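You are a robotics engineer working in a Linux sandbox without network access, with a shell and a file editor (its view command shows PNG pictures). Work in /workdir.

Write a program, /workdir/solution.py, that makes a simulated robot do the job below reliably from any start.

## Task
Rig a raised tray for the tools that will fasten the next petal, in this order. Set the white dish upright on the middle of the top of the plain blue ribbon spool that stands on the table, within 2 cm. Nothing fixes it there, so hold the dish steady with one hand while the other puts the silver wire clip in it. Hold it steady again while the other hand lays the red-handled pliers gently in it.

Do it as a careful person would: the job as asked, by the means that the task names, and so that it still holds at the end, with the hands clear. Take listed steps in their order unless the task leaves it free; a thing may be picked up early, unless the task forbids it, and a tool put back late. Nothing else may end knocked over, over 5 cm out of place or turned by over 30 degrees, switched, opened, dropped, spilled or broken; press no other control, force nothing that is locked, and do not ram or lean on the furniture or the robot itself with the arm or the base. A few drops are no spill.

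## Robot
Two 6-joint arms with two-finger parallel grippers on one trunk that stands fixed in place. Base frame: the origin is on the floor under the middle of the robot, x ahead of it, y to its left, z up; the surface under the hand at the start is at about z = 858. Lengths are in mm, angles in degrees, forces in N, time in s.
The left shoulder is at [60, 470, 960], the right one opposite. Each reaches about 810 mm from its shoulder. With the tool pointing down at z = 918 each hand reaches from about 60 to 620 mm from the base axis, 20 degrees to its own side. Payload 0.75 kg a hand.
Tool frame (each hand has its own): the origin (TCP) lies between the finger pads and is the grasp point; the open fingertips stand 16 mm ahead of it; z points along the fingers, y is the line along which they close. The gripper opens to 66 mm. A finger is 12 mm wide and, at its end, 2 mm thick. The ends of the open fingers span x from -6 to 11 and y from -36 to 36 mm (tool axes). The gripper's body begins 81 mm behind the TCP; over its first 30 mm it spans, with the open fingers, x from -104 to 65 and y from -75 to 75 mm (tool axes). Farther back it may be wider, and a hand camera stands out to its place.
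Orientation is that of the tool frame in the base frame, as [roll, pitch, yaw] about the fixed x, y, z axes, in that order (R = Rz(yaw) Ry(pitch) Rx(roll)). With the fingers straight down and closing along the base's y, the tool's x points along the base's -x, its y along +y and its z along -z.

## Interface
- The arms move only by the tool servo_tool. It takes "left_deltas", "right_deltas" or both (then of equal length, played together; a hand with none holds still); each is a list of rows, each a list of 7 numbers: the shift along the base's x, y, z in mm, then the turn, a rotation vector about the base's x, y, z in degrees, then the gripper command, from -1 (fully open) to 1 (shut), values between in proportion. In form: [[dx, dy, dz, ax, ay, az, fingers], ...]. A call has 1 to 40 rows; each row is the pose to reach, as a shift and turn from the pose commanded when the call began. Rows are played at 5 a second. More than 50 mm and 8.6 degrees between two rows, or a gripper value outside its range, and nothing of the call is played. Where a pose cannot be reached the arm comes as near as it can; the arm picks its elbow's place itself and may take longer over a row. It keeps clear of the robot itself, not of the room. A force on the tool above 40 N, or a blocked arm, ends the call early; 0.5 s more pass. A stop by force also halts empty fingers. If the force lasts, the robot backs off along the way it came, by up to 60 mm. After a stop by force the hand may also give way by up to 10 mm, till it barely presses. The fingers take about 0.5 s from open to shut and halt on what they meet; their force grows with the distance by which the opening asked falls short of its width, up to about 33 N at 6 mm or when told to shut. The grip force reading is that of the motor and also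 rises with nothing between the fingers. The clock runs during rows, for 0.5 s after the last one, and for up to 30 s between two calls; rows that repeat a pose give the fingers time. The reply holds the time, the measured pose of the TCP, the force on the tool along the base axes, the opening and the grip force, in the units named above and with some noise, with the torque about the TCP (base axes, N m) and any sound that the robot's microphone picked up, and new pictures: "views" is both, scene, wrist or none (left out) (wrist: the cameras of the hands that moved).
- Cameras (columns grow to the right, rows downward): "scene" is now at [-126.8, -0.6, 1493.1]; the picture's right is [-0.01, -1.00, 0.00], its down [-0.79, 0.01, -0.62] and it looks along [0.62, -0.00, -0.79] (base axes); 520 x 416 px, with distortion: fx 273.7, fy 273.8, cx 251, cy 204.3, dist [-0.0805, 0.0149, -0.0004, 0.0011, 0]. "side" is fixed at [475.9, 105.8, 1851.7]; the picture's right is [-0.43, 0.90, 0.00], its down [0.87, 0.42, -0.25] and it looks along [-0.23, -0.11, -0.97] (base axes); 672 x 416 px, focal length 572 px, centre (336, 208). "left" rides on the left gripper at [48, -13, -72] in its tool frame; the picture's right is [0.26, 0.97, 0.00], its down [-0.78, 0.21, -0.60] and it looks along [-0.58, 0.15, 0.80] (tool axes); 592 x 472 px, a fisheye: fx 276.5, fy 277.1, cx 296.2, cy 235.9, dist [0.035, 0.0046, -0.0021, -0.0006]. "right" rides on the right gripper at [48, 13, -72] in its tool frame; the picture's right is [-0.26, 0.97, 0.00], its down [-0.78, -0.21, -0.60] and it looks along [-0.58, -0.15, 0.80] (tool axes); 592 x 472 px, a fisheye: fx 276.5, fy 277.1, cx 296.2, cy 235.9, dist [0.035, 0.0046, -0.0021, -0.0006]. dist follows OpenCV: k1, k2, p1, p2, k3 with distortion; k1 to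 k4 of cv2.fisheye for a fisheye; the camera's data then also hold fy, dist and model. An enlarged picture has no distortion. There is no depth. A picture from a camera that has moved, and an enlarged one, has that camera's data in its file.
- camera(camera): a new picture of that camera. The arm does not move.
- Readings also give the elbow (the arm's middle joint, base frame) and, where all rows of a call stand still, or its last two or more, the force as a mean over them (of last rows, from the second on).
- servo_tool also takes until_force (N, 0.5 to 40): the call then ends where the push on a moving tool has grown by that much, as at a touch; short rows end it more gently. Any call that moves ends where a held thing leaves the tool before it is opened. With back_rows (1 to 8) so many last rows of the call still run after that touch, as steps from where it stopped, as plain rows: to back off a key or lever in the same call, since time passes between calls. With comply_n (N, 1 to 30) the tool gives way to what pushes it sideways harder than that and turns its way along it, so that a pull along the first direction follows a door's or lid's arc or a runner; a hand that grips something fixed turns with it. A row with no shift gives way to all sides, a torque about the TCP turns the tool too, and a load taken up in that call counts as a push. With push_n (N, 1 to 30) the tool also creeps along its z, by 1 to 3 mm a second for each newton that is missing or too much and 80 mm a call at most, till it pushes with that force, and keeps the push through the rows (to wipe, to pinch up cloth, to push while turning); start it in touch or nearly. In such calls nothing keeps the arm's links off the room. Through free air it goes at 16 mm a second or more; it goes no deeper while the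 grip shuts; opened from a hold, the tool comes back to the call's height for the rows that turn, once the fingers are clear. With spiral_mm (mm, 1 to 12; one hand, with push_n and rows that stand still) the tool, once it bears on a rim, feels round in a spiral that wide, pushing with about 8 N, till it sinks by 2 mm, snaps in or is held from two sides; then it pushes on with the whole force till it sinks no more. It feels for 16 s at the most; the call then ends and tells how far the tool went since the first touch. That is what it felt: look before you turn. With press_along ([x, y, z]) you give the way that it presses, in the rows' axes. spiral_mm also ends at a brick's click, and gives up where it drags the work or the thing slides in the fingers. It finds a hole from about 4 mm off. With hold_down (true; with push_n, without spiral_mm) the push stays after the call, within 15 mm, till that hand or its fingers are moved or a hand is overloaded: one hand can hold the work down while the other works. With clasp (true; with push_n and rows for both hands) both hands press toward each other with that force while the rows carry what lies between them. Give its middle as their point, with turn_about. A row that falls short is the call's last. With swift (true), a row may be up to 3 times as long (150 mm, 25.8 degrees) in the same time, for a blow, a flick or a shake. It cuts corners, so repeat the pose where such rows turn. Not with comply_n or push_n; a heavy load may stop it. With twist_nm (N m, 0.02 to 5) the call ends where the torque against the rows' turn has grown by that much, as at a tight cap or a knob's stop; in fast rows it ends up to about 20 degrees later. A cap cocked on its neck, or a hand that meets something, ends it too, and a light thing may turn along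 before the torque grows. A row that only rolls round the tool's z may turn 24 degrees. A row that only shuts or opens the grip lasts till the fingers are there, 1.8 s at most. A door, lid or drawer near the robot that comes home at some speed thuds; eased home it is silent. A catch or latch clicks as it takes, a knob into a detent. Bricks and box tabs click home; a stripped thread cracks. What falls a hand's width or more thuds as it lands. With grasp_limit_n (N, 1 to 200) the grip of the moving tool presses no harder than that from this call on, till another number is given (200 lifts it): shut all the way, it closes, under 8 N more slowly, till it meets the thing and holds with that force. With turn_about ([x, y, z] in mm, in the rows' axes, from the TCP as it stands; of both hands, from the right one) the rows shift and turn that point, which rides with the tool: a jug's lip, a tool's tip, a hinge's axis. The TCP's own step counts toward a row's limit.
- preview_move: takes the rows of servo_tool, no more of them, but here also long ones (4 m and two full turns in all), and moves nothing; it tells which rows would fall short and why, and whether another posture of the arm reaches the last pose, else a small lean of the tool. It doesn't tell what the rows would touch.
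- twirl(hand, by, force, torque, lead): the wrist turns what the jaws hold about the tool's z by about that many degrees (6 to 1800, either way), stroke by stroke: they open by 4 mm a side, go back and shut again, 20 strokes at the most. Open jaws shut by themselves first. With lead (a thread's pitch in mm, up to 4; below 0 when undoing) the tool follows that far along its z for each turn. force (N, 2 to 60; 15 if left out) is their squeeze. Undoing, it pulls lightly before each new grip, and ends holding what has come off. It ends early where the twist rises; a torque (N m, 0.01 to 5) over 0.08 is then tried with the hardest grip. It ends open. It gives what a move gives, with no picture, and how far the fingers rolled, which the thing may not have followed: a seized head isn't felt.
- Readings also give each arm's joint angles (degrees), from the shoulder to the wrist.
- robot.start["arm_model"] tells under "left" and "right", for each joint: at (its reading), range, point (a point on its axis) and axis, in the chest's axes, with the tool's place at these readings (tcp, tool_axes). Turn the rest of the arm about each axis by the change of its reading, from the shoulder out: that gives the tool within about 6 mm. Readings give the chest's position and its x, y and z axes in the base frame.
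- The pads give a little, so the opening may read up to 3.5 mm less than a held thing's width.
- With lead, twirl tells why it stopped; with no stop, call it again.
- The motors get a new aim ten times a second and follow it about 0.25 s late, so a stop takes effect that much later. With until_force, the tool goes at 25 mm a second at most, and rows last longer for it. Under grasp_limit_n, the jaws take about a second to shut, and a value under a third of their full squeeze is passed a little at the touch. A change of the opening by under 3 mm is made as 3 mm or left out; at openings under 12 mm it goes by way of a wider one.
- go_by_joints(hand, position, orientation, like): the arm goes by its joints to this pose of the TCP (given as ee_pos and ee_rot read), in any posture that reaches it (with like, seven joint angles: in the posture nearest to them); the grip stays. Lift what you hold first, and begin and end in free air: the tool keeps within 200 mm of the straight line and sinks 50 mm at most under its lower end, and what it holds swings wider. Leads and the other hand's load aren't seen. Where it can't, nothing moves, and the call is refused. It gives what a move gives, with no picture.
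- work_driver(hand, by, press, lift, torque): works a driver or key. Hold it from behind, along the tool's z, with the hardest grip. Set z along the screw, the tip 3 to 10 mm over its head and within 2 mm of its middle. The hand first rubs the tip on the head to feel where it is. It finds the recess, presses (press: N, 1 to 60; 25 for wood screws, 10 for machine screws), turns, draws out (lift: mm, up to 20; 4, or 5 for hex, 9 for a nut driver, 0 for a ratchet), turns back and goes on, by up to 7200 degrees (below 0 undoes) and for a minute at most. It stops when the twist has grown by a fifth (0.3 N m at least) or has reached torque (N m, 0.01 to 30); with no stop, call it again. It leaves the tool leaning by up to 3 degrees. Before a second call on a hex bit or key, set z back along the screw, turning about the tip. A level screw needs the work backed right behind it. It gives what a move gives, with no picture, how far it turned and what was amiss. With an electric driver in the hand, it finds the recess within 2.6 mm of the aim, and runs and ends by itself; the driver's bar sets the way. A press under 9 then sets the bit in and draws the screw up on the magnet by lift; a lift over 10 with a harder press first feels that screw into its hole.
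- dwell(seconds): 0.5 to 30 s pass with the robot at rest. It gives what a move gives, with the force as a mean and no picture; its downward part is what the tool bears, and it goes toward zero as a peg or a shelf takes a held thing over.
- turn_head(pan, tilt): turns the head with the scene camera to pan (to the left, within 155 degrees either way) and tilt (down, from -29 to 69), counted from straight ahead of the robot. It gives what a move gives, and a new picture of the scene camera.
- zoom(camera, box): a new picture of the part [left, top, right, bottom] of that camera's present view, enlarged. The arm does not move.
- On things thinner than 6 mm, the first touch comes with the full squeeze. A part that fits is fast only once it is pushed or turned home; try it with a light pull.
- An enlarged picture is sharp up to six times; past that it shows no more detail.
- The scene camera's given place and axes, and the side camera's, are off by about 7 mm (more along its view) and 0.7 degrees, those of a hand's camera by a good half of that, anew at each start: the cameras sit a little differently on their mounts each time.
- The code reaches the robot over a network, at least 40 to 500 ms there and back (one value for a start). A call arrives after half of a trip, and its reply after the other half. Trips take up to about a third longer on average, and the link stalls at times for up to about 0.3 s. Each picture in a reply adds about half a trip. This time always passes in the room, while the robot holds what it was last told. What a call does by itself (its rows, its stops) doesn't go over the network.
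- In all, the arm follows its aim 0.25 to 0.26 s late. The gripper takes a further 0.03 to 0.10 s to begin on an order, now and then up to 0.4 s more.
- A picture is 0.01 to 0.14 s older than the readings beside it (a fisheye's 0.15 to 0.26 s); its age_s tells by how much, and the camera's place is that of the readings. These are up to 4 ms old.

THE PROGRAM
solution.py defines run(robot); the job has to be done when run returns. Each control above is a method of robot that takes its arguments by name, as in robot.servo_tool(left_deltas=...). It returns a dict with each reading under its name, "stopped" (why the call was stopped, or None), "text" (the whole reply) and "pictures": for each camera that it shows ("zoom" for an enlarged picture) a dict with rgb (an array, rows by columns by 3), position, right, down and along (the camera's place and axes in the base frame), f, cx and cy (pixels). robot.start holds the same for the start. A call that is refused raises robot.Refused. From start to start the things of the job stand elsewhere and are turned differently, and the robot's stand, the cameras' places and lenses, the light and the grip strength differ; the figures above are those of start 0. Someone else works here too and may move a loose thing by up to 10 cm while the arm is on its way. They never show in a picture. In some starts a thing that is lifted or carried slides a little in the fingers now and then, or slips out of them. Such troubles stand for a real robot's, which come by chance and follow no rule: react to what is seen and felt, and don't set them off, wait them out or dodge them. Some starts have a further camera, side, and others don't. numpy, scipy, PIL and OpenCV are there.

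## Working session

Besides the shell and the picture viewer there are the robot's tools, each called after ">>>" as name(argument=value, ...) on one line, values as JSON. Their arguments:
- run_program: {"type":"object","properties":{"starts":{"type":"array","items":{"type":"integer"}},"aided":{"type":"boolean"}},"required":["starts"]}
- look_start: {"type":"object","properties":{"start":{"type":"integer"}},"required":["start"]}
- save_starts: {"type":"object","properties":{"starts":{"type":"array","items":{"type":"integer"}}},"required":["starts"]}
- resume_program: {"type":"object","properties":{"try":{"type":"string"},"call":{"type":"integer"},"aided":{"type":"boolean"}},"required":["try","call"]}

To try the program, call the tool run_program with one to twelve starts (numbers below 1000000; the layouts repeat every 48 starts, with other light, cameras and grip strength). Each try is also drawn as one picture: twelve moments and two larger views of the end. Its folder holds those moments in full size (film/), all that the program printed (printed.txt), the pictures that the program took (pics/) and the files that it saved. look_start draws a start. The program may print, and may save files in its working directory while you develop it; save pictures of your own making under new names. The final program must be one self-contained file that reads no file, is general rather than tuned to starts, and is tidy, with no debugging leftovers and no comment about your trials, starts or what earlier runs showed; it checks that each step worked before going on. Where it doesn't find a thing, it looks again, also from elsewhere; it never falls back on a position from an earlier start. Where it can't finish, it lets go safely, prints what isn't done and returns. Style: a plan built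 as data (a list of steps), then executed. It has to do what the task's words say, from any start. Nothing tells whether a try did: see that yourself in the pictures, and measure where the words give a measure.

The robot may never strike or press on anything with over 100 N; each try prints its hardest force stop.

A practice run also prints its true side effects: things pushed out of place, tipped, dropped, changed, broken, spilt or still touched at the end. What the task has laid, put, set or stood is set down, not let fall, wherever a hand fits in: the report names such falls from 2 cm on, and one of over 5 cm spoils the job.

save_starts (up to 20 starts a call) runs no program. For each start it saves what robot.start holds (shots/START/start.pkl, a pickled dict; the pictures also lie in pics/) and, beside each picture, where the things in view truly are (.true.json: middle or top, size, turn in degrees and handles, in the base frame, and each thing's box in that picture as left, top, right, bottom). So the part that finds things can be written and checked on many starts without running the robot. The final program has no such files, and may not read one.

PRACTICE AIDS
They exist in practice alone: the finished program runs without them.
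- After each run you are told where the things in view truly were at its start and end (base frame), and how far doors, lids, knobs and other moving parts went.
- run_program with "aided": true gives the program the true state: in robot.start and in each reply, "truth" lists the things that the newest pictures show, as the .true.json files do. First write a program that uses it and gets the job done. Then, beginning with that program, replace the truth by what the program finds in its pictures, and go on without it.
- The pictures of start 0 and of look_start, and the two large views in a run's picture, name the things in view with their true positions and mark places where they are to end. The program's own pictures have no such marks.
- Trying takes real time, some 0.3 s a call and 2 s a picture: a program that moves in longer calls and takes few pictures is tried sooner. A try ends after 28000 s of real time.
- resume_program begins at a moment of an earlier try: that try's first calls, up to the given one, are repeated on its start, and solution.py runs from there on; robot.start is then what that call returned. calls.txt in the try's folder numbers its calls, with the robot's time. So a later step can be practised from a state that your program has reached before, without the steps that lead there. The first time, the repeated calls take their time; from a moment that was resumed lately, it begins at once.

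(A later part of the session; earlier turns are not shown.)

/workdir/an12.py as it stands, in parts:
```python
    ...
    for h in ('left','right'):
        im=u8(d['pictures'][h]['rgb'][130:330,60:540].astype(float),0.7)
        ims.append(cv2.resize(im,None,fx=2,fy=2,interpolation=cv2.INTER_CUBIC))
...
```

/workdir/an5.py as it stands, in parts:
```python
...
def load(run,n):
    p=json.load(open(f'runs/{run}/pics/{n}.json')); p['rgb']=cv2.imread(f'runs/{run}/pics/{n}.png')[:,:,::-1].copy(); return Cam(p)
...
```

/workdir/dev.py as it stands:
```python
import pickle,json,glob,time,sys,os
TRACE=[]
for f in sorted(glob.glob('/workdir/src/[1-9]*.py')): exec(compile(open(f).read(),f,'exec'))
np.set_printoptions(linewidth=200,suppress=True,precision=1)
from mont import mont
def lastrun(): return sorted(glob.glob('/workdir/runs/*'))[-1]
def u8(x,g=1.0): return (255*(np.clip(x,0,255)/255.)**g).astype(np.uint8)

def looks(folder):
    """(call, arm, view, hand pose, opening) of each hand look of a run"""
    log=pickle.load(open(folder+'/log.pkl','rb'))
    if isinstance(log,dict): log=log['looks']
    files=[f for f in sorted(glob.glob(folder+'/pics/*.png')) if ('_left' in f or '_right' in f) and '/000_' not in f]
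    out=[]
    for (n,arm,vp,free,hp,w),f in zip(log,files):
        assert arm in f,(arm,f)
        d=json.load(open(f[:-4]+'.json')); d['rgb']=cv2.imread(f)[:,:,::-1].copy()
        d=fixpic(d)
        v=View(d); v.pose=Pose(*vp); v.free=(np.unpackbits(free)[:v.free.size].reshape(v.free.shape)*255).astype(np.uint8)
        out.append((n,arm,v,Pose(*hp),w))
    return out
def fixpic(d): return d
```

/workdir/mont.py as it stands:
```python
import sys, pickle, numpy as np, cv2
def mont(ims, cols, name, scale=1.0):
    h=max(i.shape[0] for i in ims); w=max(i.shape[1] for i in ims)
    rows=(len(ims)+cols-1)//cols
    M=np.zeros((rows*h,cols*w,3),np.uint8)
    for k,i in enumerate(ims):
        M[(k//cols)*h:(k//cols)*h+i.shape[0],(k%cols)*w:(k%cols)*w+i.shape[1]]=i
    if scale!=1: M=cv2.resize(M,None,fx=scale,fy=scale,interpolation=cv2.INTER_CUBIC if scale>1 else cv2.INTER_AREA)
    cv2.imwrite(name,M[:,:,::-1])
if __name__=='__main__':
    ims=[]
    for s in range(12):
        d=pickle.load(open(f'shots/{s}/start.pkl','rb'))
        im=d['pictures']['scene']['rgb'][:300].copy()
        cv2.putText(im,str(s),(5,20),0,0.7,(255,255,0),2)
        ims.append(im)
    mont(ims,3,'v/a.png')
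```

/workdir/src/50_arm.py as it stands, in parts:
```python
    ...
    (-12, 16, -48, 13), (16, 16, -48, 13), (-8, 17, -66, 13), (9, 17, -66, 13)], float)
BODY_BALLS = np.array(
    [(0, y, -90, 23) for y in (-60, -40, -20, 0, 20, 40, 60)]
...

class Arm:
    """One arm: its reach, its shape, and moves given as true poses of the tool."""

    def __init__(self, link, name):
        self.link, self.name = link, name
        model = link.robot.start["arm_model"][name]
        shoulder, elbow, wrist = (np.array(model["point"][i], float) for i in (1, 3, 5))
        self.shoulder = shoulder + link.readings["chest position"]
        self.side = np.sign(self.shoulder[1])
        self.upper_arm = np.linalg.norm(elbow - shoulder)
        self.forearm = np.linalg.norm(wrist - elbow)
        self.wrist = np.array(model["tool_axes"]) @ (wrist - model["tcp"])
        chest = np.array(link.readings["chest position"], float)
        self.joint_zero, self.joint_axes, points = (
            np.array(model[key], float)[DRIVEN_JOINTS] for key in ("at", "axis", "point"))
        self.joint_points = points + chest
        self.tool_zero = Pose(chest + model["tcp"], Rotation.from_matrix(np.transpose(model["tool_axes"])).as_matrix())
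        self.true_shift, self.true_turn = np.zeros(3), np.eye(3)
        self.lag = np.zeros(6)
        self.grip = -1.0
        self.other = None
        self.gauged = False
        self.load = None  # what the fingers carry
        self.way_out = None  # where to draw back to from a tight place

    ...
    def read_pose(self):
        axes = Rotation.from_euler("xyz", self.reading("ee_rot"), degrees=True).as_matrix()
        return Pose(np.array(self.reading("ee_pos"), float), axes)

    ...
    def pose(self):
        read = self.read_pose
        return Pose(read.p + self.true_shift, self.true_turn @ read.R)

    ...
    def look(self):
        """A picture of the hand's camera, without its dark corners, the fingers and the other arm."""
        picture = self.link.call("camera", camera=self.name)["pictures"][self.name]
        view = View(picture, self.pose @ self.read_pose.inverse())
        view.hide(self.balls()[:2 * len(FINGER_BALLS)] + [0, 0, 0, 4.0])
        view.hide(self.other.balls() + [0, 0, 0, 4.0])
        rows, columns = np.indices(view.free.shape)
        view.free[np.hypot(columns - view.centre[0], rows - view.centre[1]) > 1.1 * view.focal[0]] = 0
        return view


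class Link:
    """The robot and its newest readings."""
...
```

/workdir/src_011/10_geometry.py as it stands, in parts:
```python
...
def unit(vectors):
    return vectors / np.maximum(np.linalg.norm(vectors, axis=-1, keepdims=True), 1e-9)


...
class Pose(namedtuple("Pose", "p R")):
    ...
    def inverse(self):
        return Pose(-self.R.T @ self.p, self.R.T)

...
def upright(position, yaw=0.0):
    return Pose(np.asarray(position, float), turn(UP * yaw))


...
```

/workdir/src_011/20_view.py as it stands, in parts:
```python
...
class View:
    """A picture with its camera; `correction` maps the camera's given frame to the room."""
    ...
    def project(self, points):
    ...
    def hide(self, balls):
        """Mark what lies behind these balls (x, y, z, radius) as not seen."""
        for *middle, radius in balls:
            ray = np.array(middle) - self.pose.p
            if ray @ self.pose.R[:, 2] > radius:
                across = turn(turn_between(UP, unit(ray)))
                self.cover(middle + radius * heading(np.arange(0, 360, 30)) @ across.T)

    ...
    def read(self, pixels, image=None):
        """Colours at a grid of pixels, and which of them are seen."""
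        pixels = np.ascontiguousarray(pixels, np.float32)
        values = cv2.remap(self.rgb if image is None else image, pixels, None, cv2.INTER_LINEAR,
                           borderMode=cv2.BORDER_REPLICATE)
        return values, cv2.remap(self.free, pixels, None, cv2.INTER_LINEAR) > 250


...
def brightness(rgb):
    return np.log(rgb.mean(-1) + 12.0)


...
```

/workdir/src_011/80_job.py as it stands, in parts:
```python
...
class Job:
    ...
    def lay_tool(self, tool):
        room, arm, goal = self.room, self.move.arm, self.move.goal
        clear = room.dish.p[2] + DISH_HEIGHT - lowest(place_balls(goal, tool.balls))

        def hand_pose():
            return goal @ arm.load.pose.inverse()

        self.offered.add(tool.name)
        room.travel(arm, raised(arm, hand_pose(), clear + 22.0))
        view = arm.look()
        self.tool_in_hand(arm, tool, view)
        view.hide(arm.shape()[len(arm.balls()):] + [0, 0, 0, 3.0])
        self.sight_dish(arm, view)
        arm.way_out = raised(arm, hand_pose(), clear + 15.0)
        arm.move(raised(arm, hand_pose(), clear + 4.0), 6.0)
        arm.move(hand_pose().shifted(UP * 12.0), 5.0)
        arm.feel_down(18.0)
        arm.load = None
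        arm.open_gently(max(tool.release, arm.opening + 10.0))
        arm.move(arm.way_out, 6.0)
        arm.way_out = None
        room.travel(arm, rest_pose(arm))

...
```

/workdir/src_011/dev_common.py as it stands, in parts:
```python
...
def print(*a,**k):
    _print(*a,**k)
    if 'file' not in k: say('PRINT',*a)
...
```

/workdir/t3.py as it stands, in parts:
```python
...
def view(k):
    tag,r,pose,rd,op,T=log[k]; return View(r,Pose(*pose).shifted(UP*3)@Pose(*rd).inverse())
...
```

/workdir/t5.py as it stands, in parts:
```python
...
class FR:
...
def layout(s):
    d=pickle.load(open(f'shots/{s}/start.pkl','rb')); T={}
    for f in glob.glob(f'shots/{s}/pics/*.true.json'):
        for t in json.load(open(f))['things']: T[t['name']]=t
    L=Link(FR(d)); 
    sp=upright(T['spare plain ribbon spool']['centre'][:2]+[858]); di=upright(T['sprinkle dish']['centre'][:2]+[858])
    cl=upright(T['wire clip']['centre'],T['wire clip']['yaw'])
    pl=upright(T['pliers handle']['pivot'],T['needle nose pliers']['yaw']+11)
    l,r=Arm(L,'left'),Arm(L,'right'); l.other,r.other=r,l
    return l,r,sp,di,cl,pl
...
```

View /workdir/v/a.png

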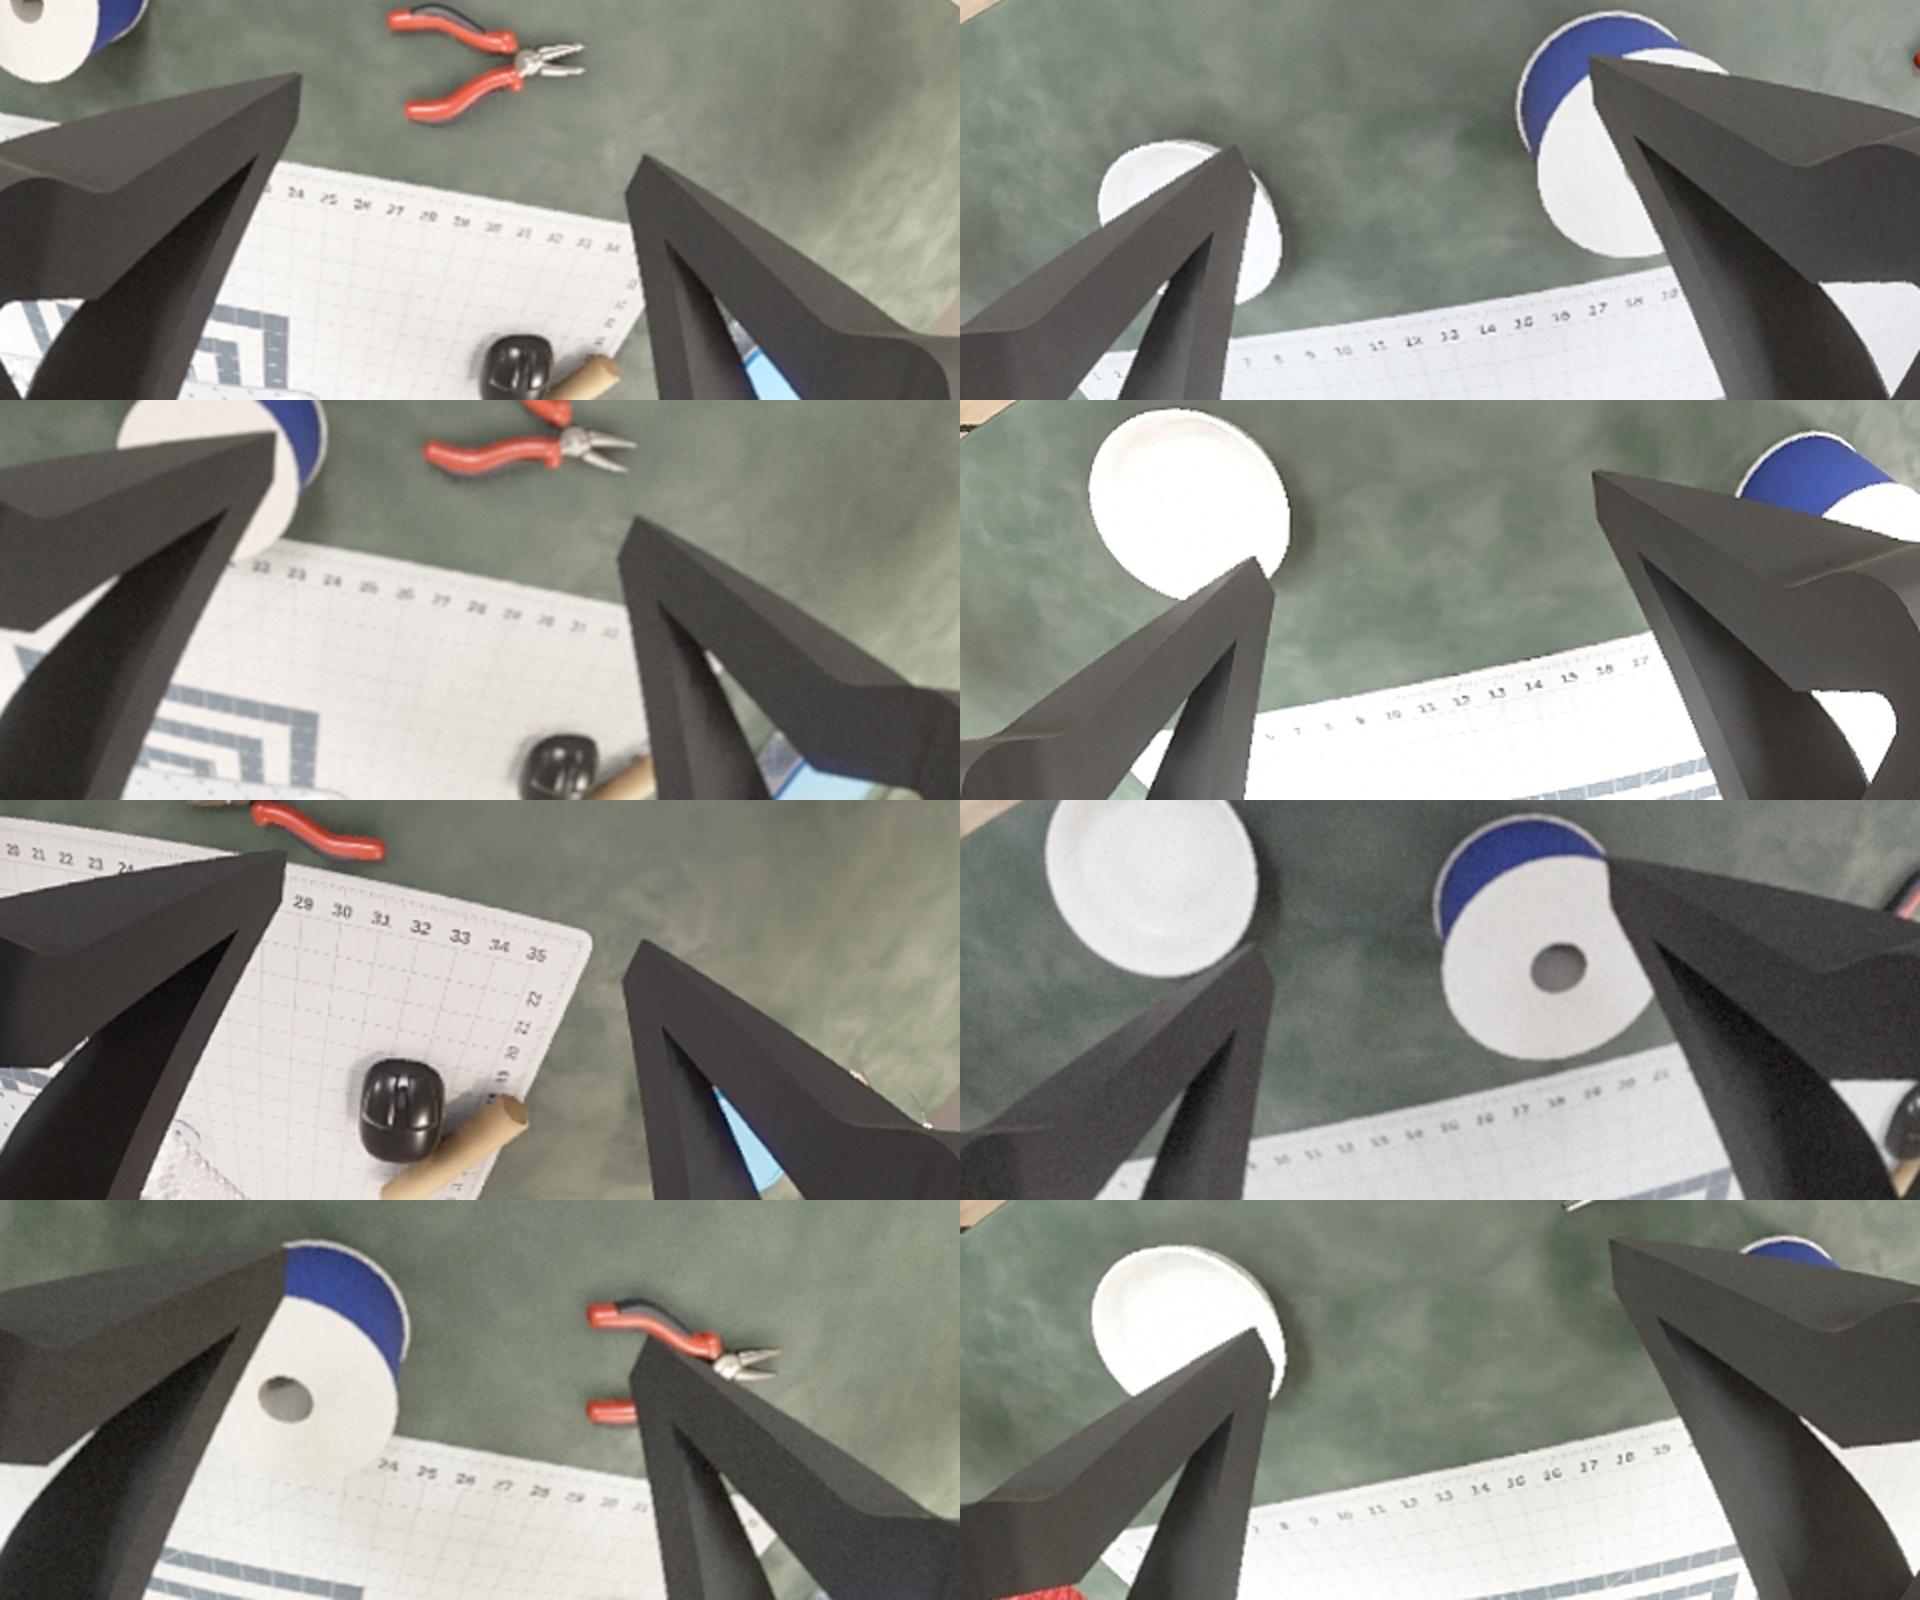

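```bash
cd /workdir && cat > an13.py <<'EOF'
from dev import *
from t5 import FR
data=[]
for s in range(60):
    d=pickle.load(open(f'shots/{s}/start.pkl','rb')); L=Link(FR(d))
    for h in ('left','right'):
        a=Arm(L,h); v=View(d['pictures'][h],a.read_pose.inverse()); data.append((s,h,v,a.opening))
v=data[0][2]
# rough start: top-edge end, top corner, near corner, inner-edge end; y beyond the half opening
def tri(pl,pr):
    r=least_squares(lambda p:np.r_[v.project([p[0],-33-p[1],p[2]])-pl,v.project([p[0],33+p[1],p[2]])-pr],[0,0,0.]); return r.x,r.cost
print(tri([210,167],[381.5,207]),tri([208.5,188.5],[373.5,227]))
def hit(px,side,y):
    r=least_squares(lambda p:v.project([p[0],side*(33+y),p[1]])-px,[0,0.]); return np.array([r.x[0],y,r.x[1]])
P=np.array([hit([110,192],-1,8),tri([210,167],[381.5,207])[0],tri([208.5,188.5],[373.5,227])[0],hit([165,292],-1,0)])
print(P)
def outline(P,w):
    out=[]
    for side in (-1,1):
        Q=(P+[0,w/2,0])*[1,side,1]
        for a,b,n in zip(Q,Q[1:],(12,5,12)):
            out+= [(a+(b-a)*t,unit(b-a)) for t in np.linspace(0.12,0.88,n)]
    return np.array(out)
def edges(v,P,w,off,reach):
    o=outline(P,w); at=v.project(o[:,0]+off); al=v.project(o[:,0]+o[:,1]+off)
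    n=unit((al-at)[:,::-1]*[1,-1]); n[len(n)//2:]*=-1
    st=np.arange(-reach-1,reach+1.25,.25); g=cv2.GaussianBlur(v.rgb,(0,0),0.7)
    pr=v.read(at[:,None]+st[:,None]*n[:,None],g)[0][...,1]
    dr=(pr[:,8:]-pr[:,:-8])/(pr.max(1,keepdims=True)+12)
    return at,n,st[4:-4],dr
offs=np.zeros((len(data),3))
at,n,st,dr=edges(v,P,66,offs[0],5); sg=np.sign(dr[np.arange(len(dr)),np.abs(dr).argmax(1)].sum()); print('sign',sg)
for it,reach in enumerate((16,16,8,4,3,3)):
    F=[]
    for k,(s,h,v,w) in enumerate(data):
        at,n,st,dr=edges(v,P,w,offs[k],reach); dr=dr*sg; b=dr.argmax(1); f=at+st[b][:,None]*n; wt=np.clip(dr.max(1)/0.08-.3,0,1)
        o=outline(P,w)[:,0]
        offs[k]=least_squares(lambda x:wt*np.sum((v.project(o+x)-f)*n,1),offs[k],loss='cauchy',f_scale=max(reach/6,.4)).x
        F.append((f,n,wt))
    m=offs.mean(0); m[1]=0; P=P+m; offs-=m
    def res(p): 
        Q=p.reshape(4,3)
        return np.concatenate([wt*np.sum((v.project(outline(Q,w)[:,0]+o)-f)*n,1) for (s,h,v,w),o,(f,n,wt) in zip(data[::3],offs[::3],F[::3])]+[0.3*(Q-P).ravel()])
    r=least_squares(res,P.ravel(),loss='cauchy',f_scale=0.5,max_nfev=8); P=r.x.reshape(4,3)
    print(it,P.tolist().__repr__()[:0],np.round(P,2).tolist(),'med res %.2f'%np.median(np.abs(r.fun)),'sd',offs.std(0),'mean',offs[::2].mean(0),offs[1::2].mean(0))
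print(np.abs(offs).max(0)); print([(d[0],d[1],o) for d,o in zip(data,offs) if d[0] in (0,22)])
pickle.dump((P,offs),open('fing.pkl','wb'))
EOF
python3 an13.py
```

```text
(array([ 7.4, -1.4, 13.2]), np.float64(0.17397914888336866)) (array([ 0.5, -2.4, 10. ]), np.float64(0.2275176870387317))
[[ 20.1   8.  -32.1]
 [  7.4  -1.4  13.2]
 [  0.5  -2.4  10. ]
 [-12.9   0.  -26.2]]
sign 1.0
0  [[21.61, 11.68, -33.44], [11.37, -2.5, 10.35], [2.23, -2.78, 8.91], [-11.03, 0.72, -28.69]] med res 0.56 sd [2.3 2.2 4.4] mean [ 0.1 -0.9 -0.3] [-0.1  0.9  0.3]
1  [[22.65, 18.37, -40.79], [12.54, -2.9, 8.88], [3.06, -2.99, 8.64], [-10.45, 0.81, -28.57]] med res 0.39 sd [2.6 2.5 5. ] mean [ 0.  -1.  -0.1] [-0.   1.2  0.1]
2  [[22.22, 20.01, -41.08], [12.73, -2.93, 8.65], [3.27, -3.05, 8.49], [-10.4, 0.81, -29.03]] med res 0.31 sd [2.7 2.5 4.7] mean [ 0.  -1.1 -0.2] [-0.   1.3  0.2]
3  [[22.16, 20.58, -41.39], [12.64, -2.87, 8.88], [3.3, -3.05, 8.53], [-10.3, 0.75, -29.01]] med res 0.26 sd [2.7 2.6 4.8] mean [ 0.  -1.1 -0.2] [-0.   1.3  0.2]
4  [[22.13, 20.72, -41.4], [12.57, -2.84, 9.04], [3.31, -3.06, 8.51], [-10.28, 0.75, -28.97]] med res 0.24 sd [2.7 2.6 4.8] mean [ 0.  -1.1 -0.2] [-0.   1.3  0.2]
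5  [[22.08, 20.94, -41.46], [12.58, -2.82, 9.07], [3.35, -3.08, 8.48], [-10.27, 0.75, -28.97]] med res 0.24 sd [2.7 2.6 4.8] mean [ 0.  -1.1 -0.2] [-0.   1.3  0.2]
[ 8.5  6.1 23.8]
[(0, 'left', array([-2.7, -0.1,  0.6])), (0, 'right', array([ 1.1, -2. , -0.7])), (22, 'left', array([ 3.2, -3.2, -1.6])), (22, 'right', array([2.3, 2.4, 0.9]))]
```

```bash
cd /workdir && python3 - <<'EOF'
s=open('an13.py').read()
s=s.replace("print(P)\n","P=np.array([[22.08, 20.94, -41.46], [12.58, -2.82, 9.07], [3.35, -3.08, 8.48], [-10.27, 0.75, -28.97]]); c=np.array([48,-33,-72]); P=c+(P-c)*1.098; P[0]=P[1]+(P[0]-P[1])*.7; print(P)\n")
s=s.replace("(16,16,8,4,3,3)","(18,10,5,3,3)").replace("v.project(o+x)-f)*n,1),offs[k],loss","v.project(o+x)-f)*n,1).__array__() if False else np.r_[wt*np.sum((v.project(o+x)-f)*n,1),x/6],offs[k],loss").replace("lambda x:wt*np.sum((v.project(o+x)-f)*n,1).__array__() if False else ","lambda x:")
s=s.replace("m=offs.mean(0)","m=np.median(offs,0)")
s+='''
ax=data[0][2].pose.R
print('in camera axes sd',(offs[::2]@ax).std(0),(offs[1::2]@data[1][2].pose.R).std(0))
sh=[]
for k,(s,h,v,w) in enumerate(data):
    at,n,st,dr=edges(v,P,w,offs[k],3); sh.append(np.mean((np.abs(st[dr.argmax(1)])<1)&(dr.max(1)>.05)))
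sh=np.array(sh); print(np.sort(sh).round(2).tolist()[:30]); ims=[]
for k in list(np.argsort(sh)[:8])+list(np.argsort(-np.linalg.norm(offs,axis=1))[:4]):
    s,h,v,w=data[k]; im=u8(v.rgb,.7).copy()
    for q in v.project(outline(P,w)[:,0]+offs[k]): cv2.circle(im,tuple(int(x+.5) for x in q),1,(255,0,0),-1)
    im=im[120:340,60:540].copy(); cv2.putText(im,f'{s} {offs[k]} {sh[k]:.2f}',(5,20),0,0.6,(255,255,0),2); ims.append(im)
mont(ims,3,'v/a.png',1.3)
'''
open('an13.py','w').write(s)
EOF
python3 an13.py
```

```text
(array([ 7.4, -1.4, 13.2]), np.float64(0.17397914888336866)) (array([ 0.5, -2.4, 10. ]), np.float64(0.2275176870387317))
[[ 16.4  18.4 -21.8]
 [  9.1   0.1  17. ]
 [ -1.   -0.1  16.4]
 [-16.    4.1 -24.8]]
sign 1.0
0  [[17.16, 19.62, -23.95], [9.72, 0.04, 16.15], [-0.49, -0.12, 15.34], [-15.36, 4.04, -25.81]] med res 0.39 sd [3.  2.5 4. ] mean [-0.1 -0.5 -0.3] [-0.6  0.2  1.2]
1  [[16.58, 19.23, -22.14], [9.73, 0.07, 16.25], [-0.52, -0.15, 15.81], [-15.65, 4.1, -26.05]] med res 0.31 sd [3.1 2.6 4. ] mean [-0.  -0.4 -0.4] [-0.4  0.3  0.9]
2  [[16.61, 19.26, -22.26], [9.65, 0.1, 16.34], [-0.49, -0.17, 15.74], [-15.75, 4.12, -26.07]] med res 0.27 sd [3.1 2.6 4. ] mean [-0.  -0.4 -0.4] [-0.4  0.2  1. ]
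3  [[16.63, 19.26, -22.33], [9.6, 0.12, 16.44], [-0.51, -0.18, 15.76], [-15.78, 4.13, -26.04]] med res 0.24 sd [3.1 2.6 4. ] mean [-0.  -0.4 -0.4] [-0.4  0.2  1. ]
4  [[16.61, 19.2, -22.31], [9.56, 0.12, 16.45], [-0.55, -0.17, 15.82], [-15.79, 4.12, -26.03]] med res 0.25 sd [3.1 2.6 4. ] mean [ 0.  -0.4 -0.4] [-0.3  0.2  1. ]
[ 9.2  7.8 20.3]
[(0, 'left', array([-3.4,  1. ,  1.2])), (0, 'right', array([ 0.8, -3.4, -0.4])), (22, 'left', array([ 2.9, -2.3, -1. ])), (22, 'right', array([2.1, 1.4, 1.6]))]
in camera axes sd [2.6 2.4 3.8] [2.3 2.7 4.9]
[0.34, 0.5, 0.55, 0.6, 0.64, 0.66, 0.67, 0.69, 0.69, 0.71, 0.71, 0.71, 0.71, 0.72, 0.72, 0.74, 0.74, 0.74, 0.74, 0.74, 0.74, 0.74, 0.74, 0.76, 0.76, 0.76, 0.78, 0.79, 0.79, 0.81]
```

View /workdir/v/a.png

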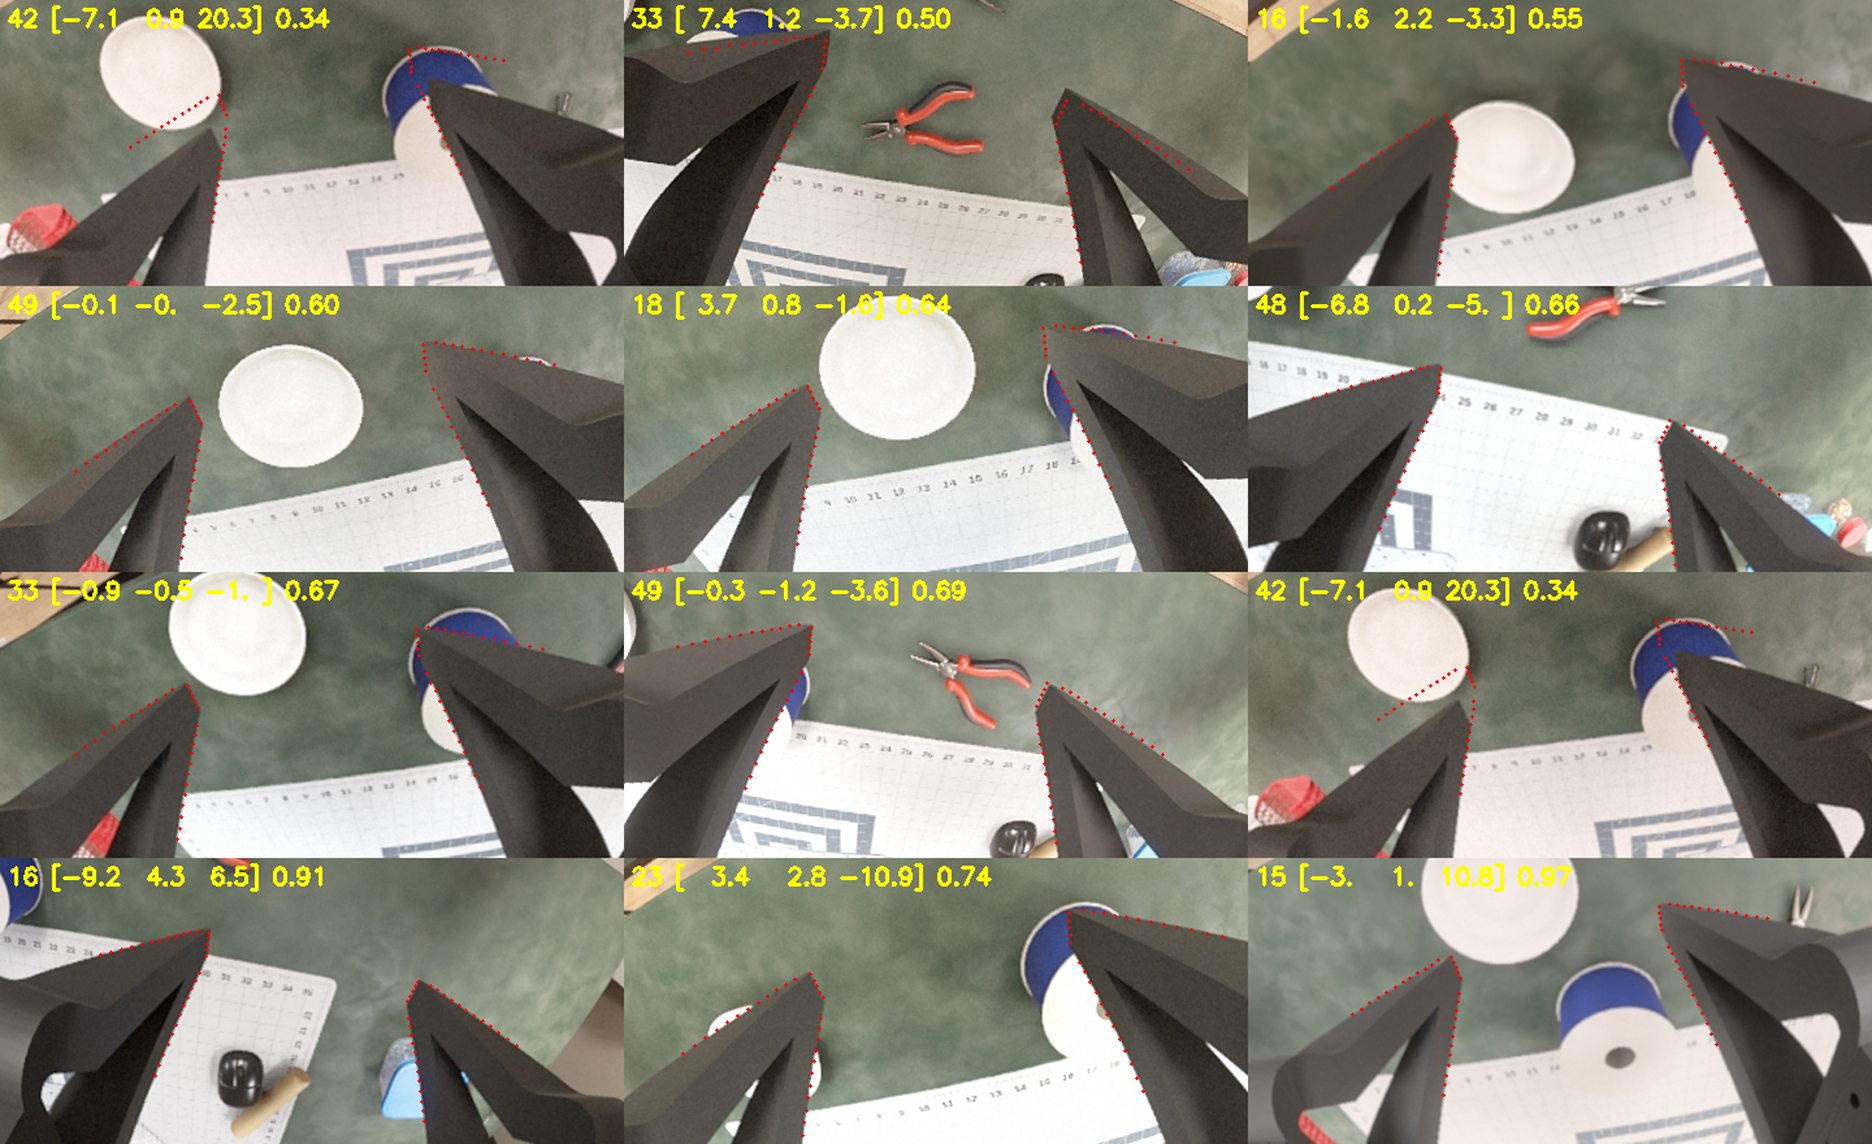

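```bash
cd /workdir && cat > /tmp/e.py <<'EOF'
def edit(f,pairs):
    s=open(f).read()
    for a,b in pairs:
        assert s.count(a)==1,(f,a,s.count(a))
        s=s.replace(a,b)
    open(f,'w').write(s)
def between(f,a,b,new):
    s=open(f).read(); i=s.index(a); j=s.index(b,i) if b else len(s)
    open(f,'w').write(s[:i]+new+s[j:])
EOF
cp /tmp/e.py ed.py && python3 - <<'EOF'
from ed import *
edit('src/50_arm.py',[
('''BODY_BALLS = np''','''FINGER_EDGE = np.array([(16.6, 19.2, -22.3), (9.6, 0.1, 16.4), (-0.5, -0.2, 15.8), (-15.8, 4.1, -26.0)])
BODY_BALLS = np'''),
('''class Arm:
''','''def finger_offset(view, opening):
    """How far the fingers seem to be from their place in a view whose camera is given in the tool's frame."""
    line = np.vstack([np.linspace(a, b, count)[1:-1] for a, b, count in zip(FINGER_EDGE, FINGER_EDGE[1:], (14, 8, 14))])
    runs = np.repeat(np.diff(FINGER_EDGE, axis=0), (12, 6, 12), axis=0)
    points, runs = (np.vstack([part * [1, -1, 1], part]) for part in (line + [0, opening / 2, 0], 0.01 * runs))
    outward = unit((view.project(points + runs) - view.project(points))[:, ::-1] * [1, -1])
    outward[len(line):] *= -1
    grid = np.array(list(product(np.arange(-10.0, 11.0), repeat=3)))
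    offset = np.zeros(3)
    for cell, blur in ((1.3, 2.5), (0.25, 1.0)):
        slopes = np.dstack(np.gradient(cv2.GaussianBlur(brightness(view.rgb), (0, 0), blur))[::-1])
        tried = offset + cell * grid
        rises = np.sum(view.read(view.project(tried[:, None] + points), slopes)[0] * outward, -1)
        offset = tried[np.argmax(np.mean(rises / (np.abs(rises) + 0.12 / blur), 1))]
    return offset


class Arm:
'''),
('''        self.lag = np.zeros(6)
        self.grip = -1.0''','''        self.camera_shift = np.zeros(3)
        self.lag = np.zeros(6)
        self.grip = -1.0'''),
('''        view = View(picture, self.pose @ self.read_pose.inverse())
''','''        view = View(picture, self.pose @ upright(self.camera_shift) @ self.read_pose.inverse())
'''),
('[0, 0, 0, 4.0])\n        view.hide(self.other','[0, 0, 0, 3.0])\n        view.hide(self.other'),
])
EOF
cat > an14.py <<'EOF'
from dev import *
from t5 import FR
P,offs=pickle.load(open('fing.pkl','rb')); k=0; D=[]
for s in range(60):
    d=pickle.load(open(f'shots/{s}/start.pkl','rb')); L=Link(FR(d))
    for h in ('left','right'):
        a=Arm(L,h); v=View(d['pictures'][h],a.read_pose.inverse()); t=time.time(); o=finger_offset(v,a.opening)
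        D.append(o-offs[k])
        if np.linalg.norm(o-offs[k])>2: print(s,h,o,offs[k],'%.1f'%(time.time()-t))
        k+=1
print(np.median(D,0),np.median(np.abs(D),0))
for F in ('runs/011_start0','runs/011_start22','runs/012_start22'):
  LL=looks(F)
  for h in ('left','right'):
    vs=[]
    for n,arm,v,hp,w in LL:
        if arm==h and (w>60 or 27<w<29) and len(vs)<5:
            v.pose=hp.inverse()@v.pose; vs.append((v,w))
    m=copy(vs[0][0]); m.rgb=(vs[0][0].rgb+vs[1][0].rgb)/2
    print(F,h,finger_offset(m,66.),[(w,finger_offset(v,w).round(1).tolist()) for v,w in vs])
EOF
python3 an14.py
```

```text
18 right [ 6.2  3.7 -8.3] [ 3.7  0.8 -1.6] 0.1
33 left [8.1 1.3 0.8] [ 7.4  1.2 -3.7] 0.1
42 right [-9.9  1.3  1.9] [-7.1  0.9 20.3] 0.1
[ 0.   0.  -0.3] [0.1 0.1 0.4]
runs/011_start0 left [-3.4  0.   0.8] [(66.0, [-3.4, 0.0, 0.8]), (66.0, [-3.4, 0.5, 1.0]), (64.2, [-2.6, 0.0, 1.6]), (64.2, [-2.6, 0.0, 1.8]), (64.3, [-2.9, 0.0, 2.7])]
runs/011_start0 right [ 1.3 -3.1 -0.6] [(66.0, [1.3, -3.1, -0.6]), (66.0, [1.3, -3.1, -0.6]), (28.0, [3.9, -1.6, -8.6]), (28.0, [5.0, -2.9, -12.0]), (28.0, [4.2, -2.8, -9.2])]
runs/011_start22 left [ 2.1 -2.6 -2.4] [(66.0, [2.1, -2.6, -2.1]), (66.0, [2.4, -3.1, -2.1]), (28.1, [4.9, -4.4, -10.0]), (28.1, [5.0, -3.9, -8.6]), (28.3, [5.0, -4.2, -9.6])]
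runs/011_start22 right [2.9 0.8 1.1] [(66.0, [2.8, 1.0, 1.0]), (66.0, [2.6, 1.0, 1.3]), (28.1, [2.9, 1.3, -1.4]), (28.1, [8.8, 1.0, -15.2]), (28.2, [9.3, 0.8, -15.5])]
runs/012_start22 left [ 2.4 -2.9 -1.9] [(66.0, [2.4, -2.8, -1.8]), (66.0, [2.4, -2.6, -2.1])]
runs/012_start22 right [2.6 1.1 1.1] [(66.0, [2.6, 1.0, 1.0]), (66.0, [2.6, 1.3, 1.6]), (27.7, [4.6, 2.8, -5.9]), (27.7, [4.7, 2.6, -5.8]), (28.4, [3.4, 1.3, 0.8])]
```

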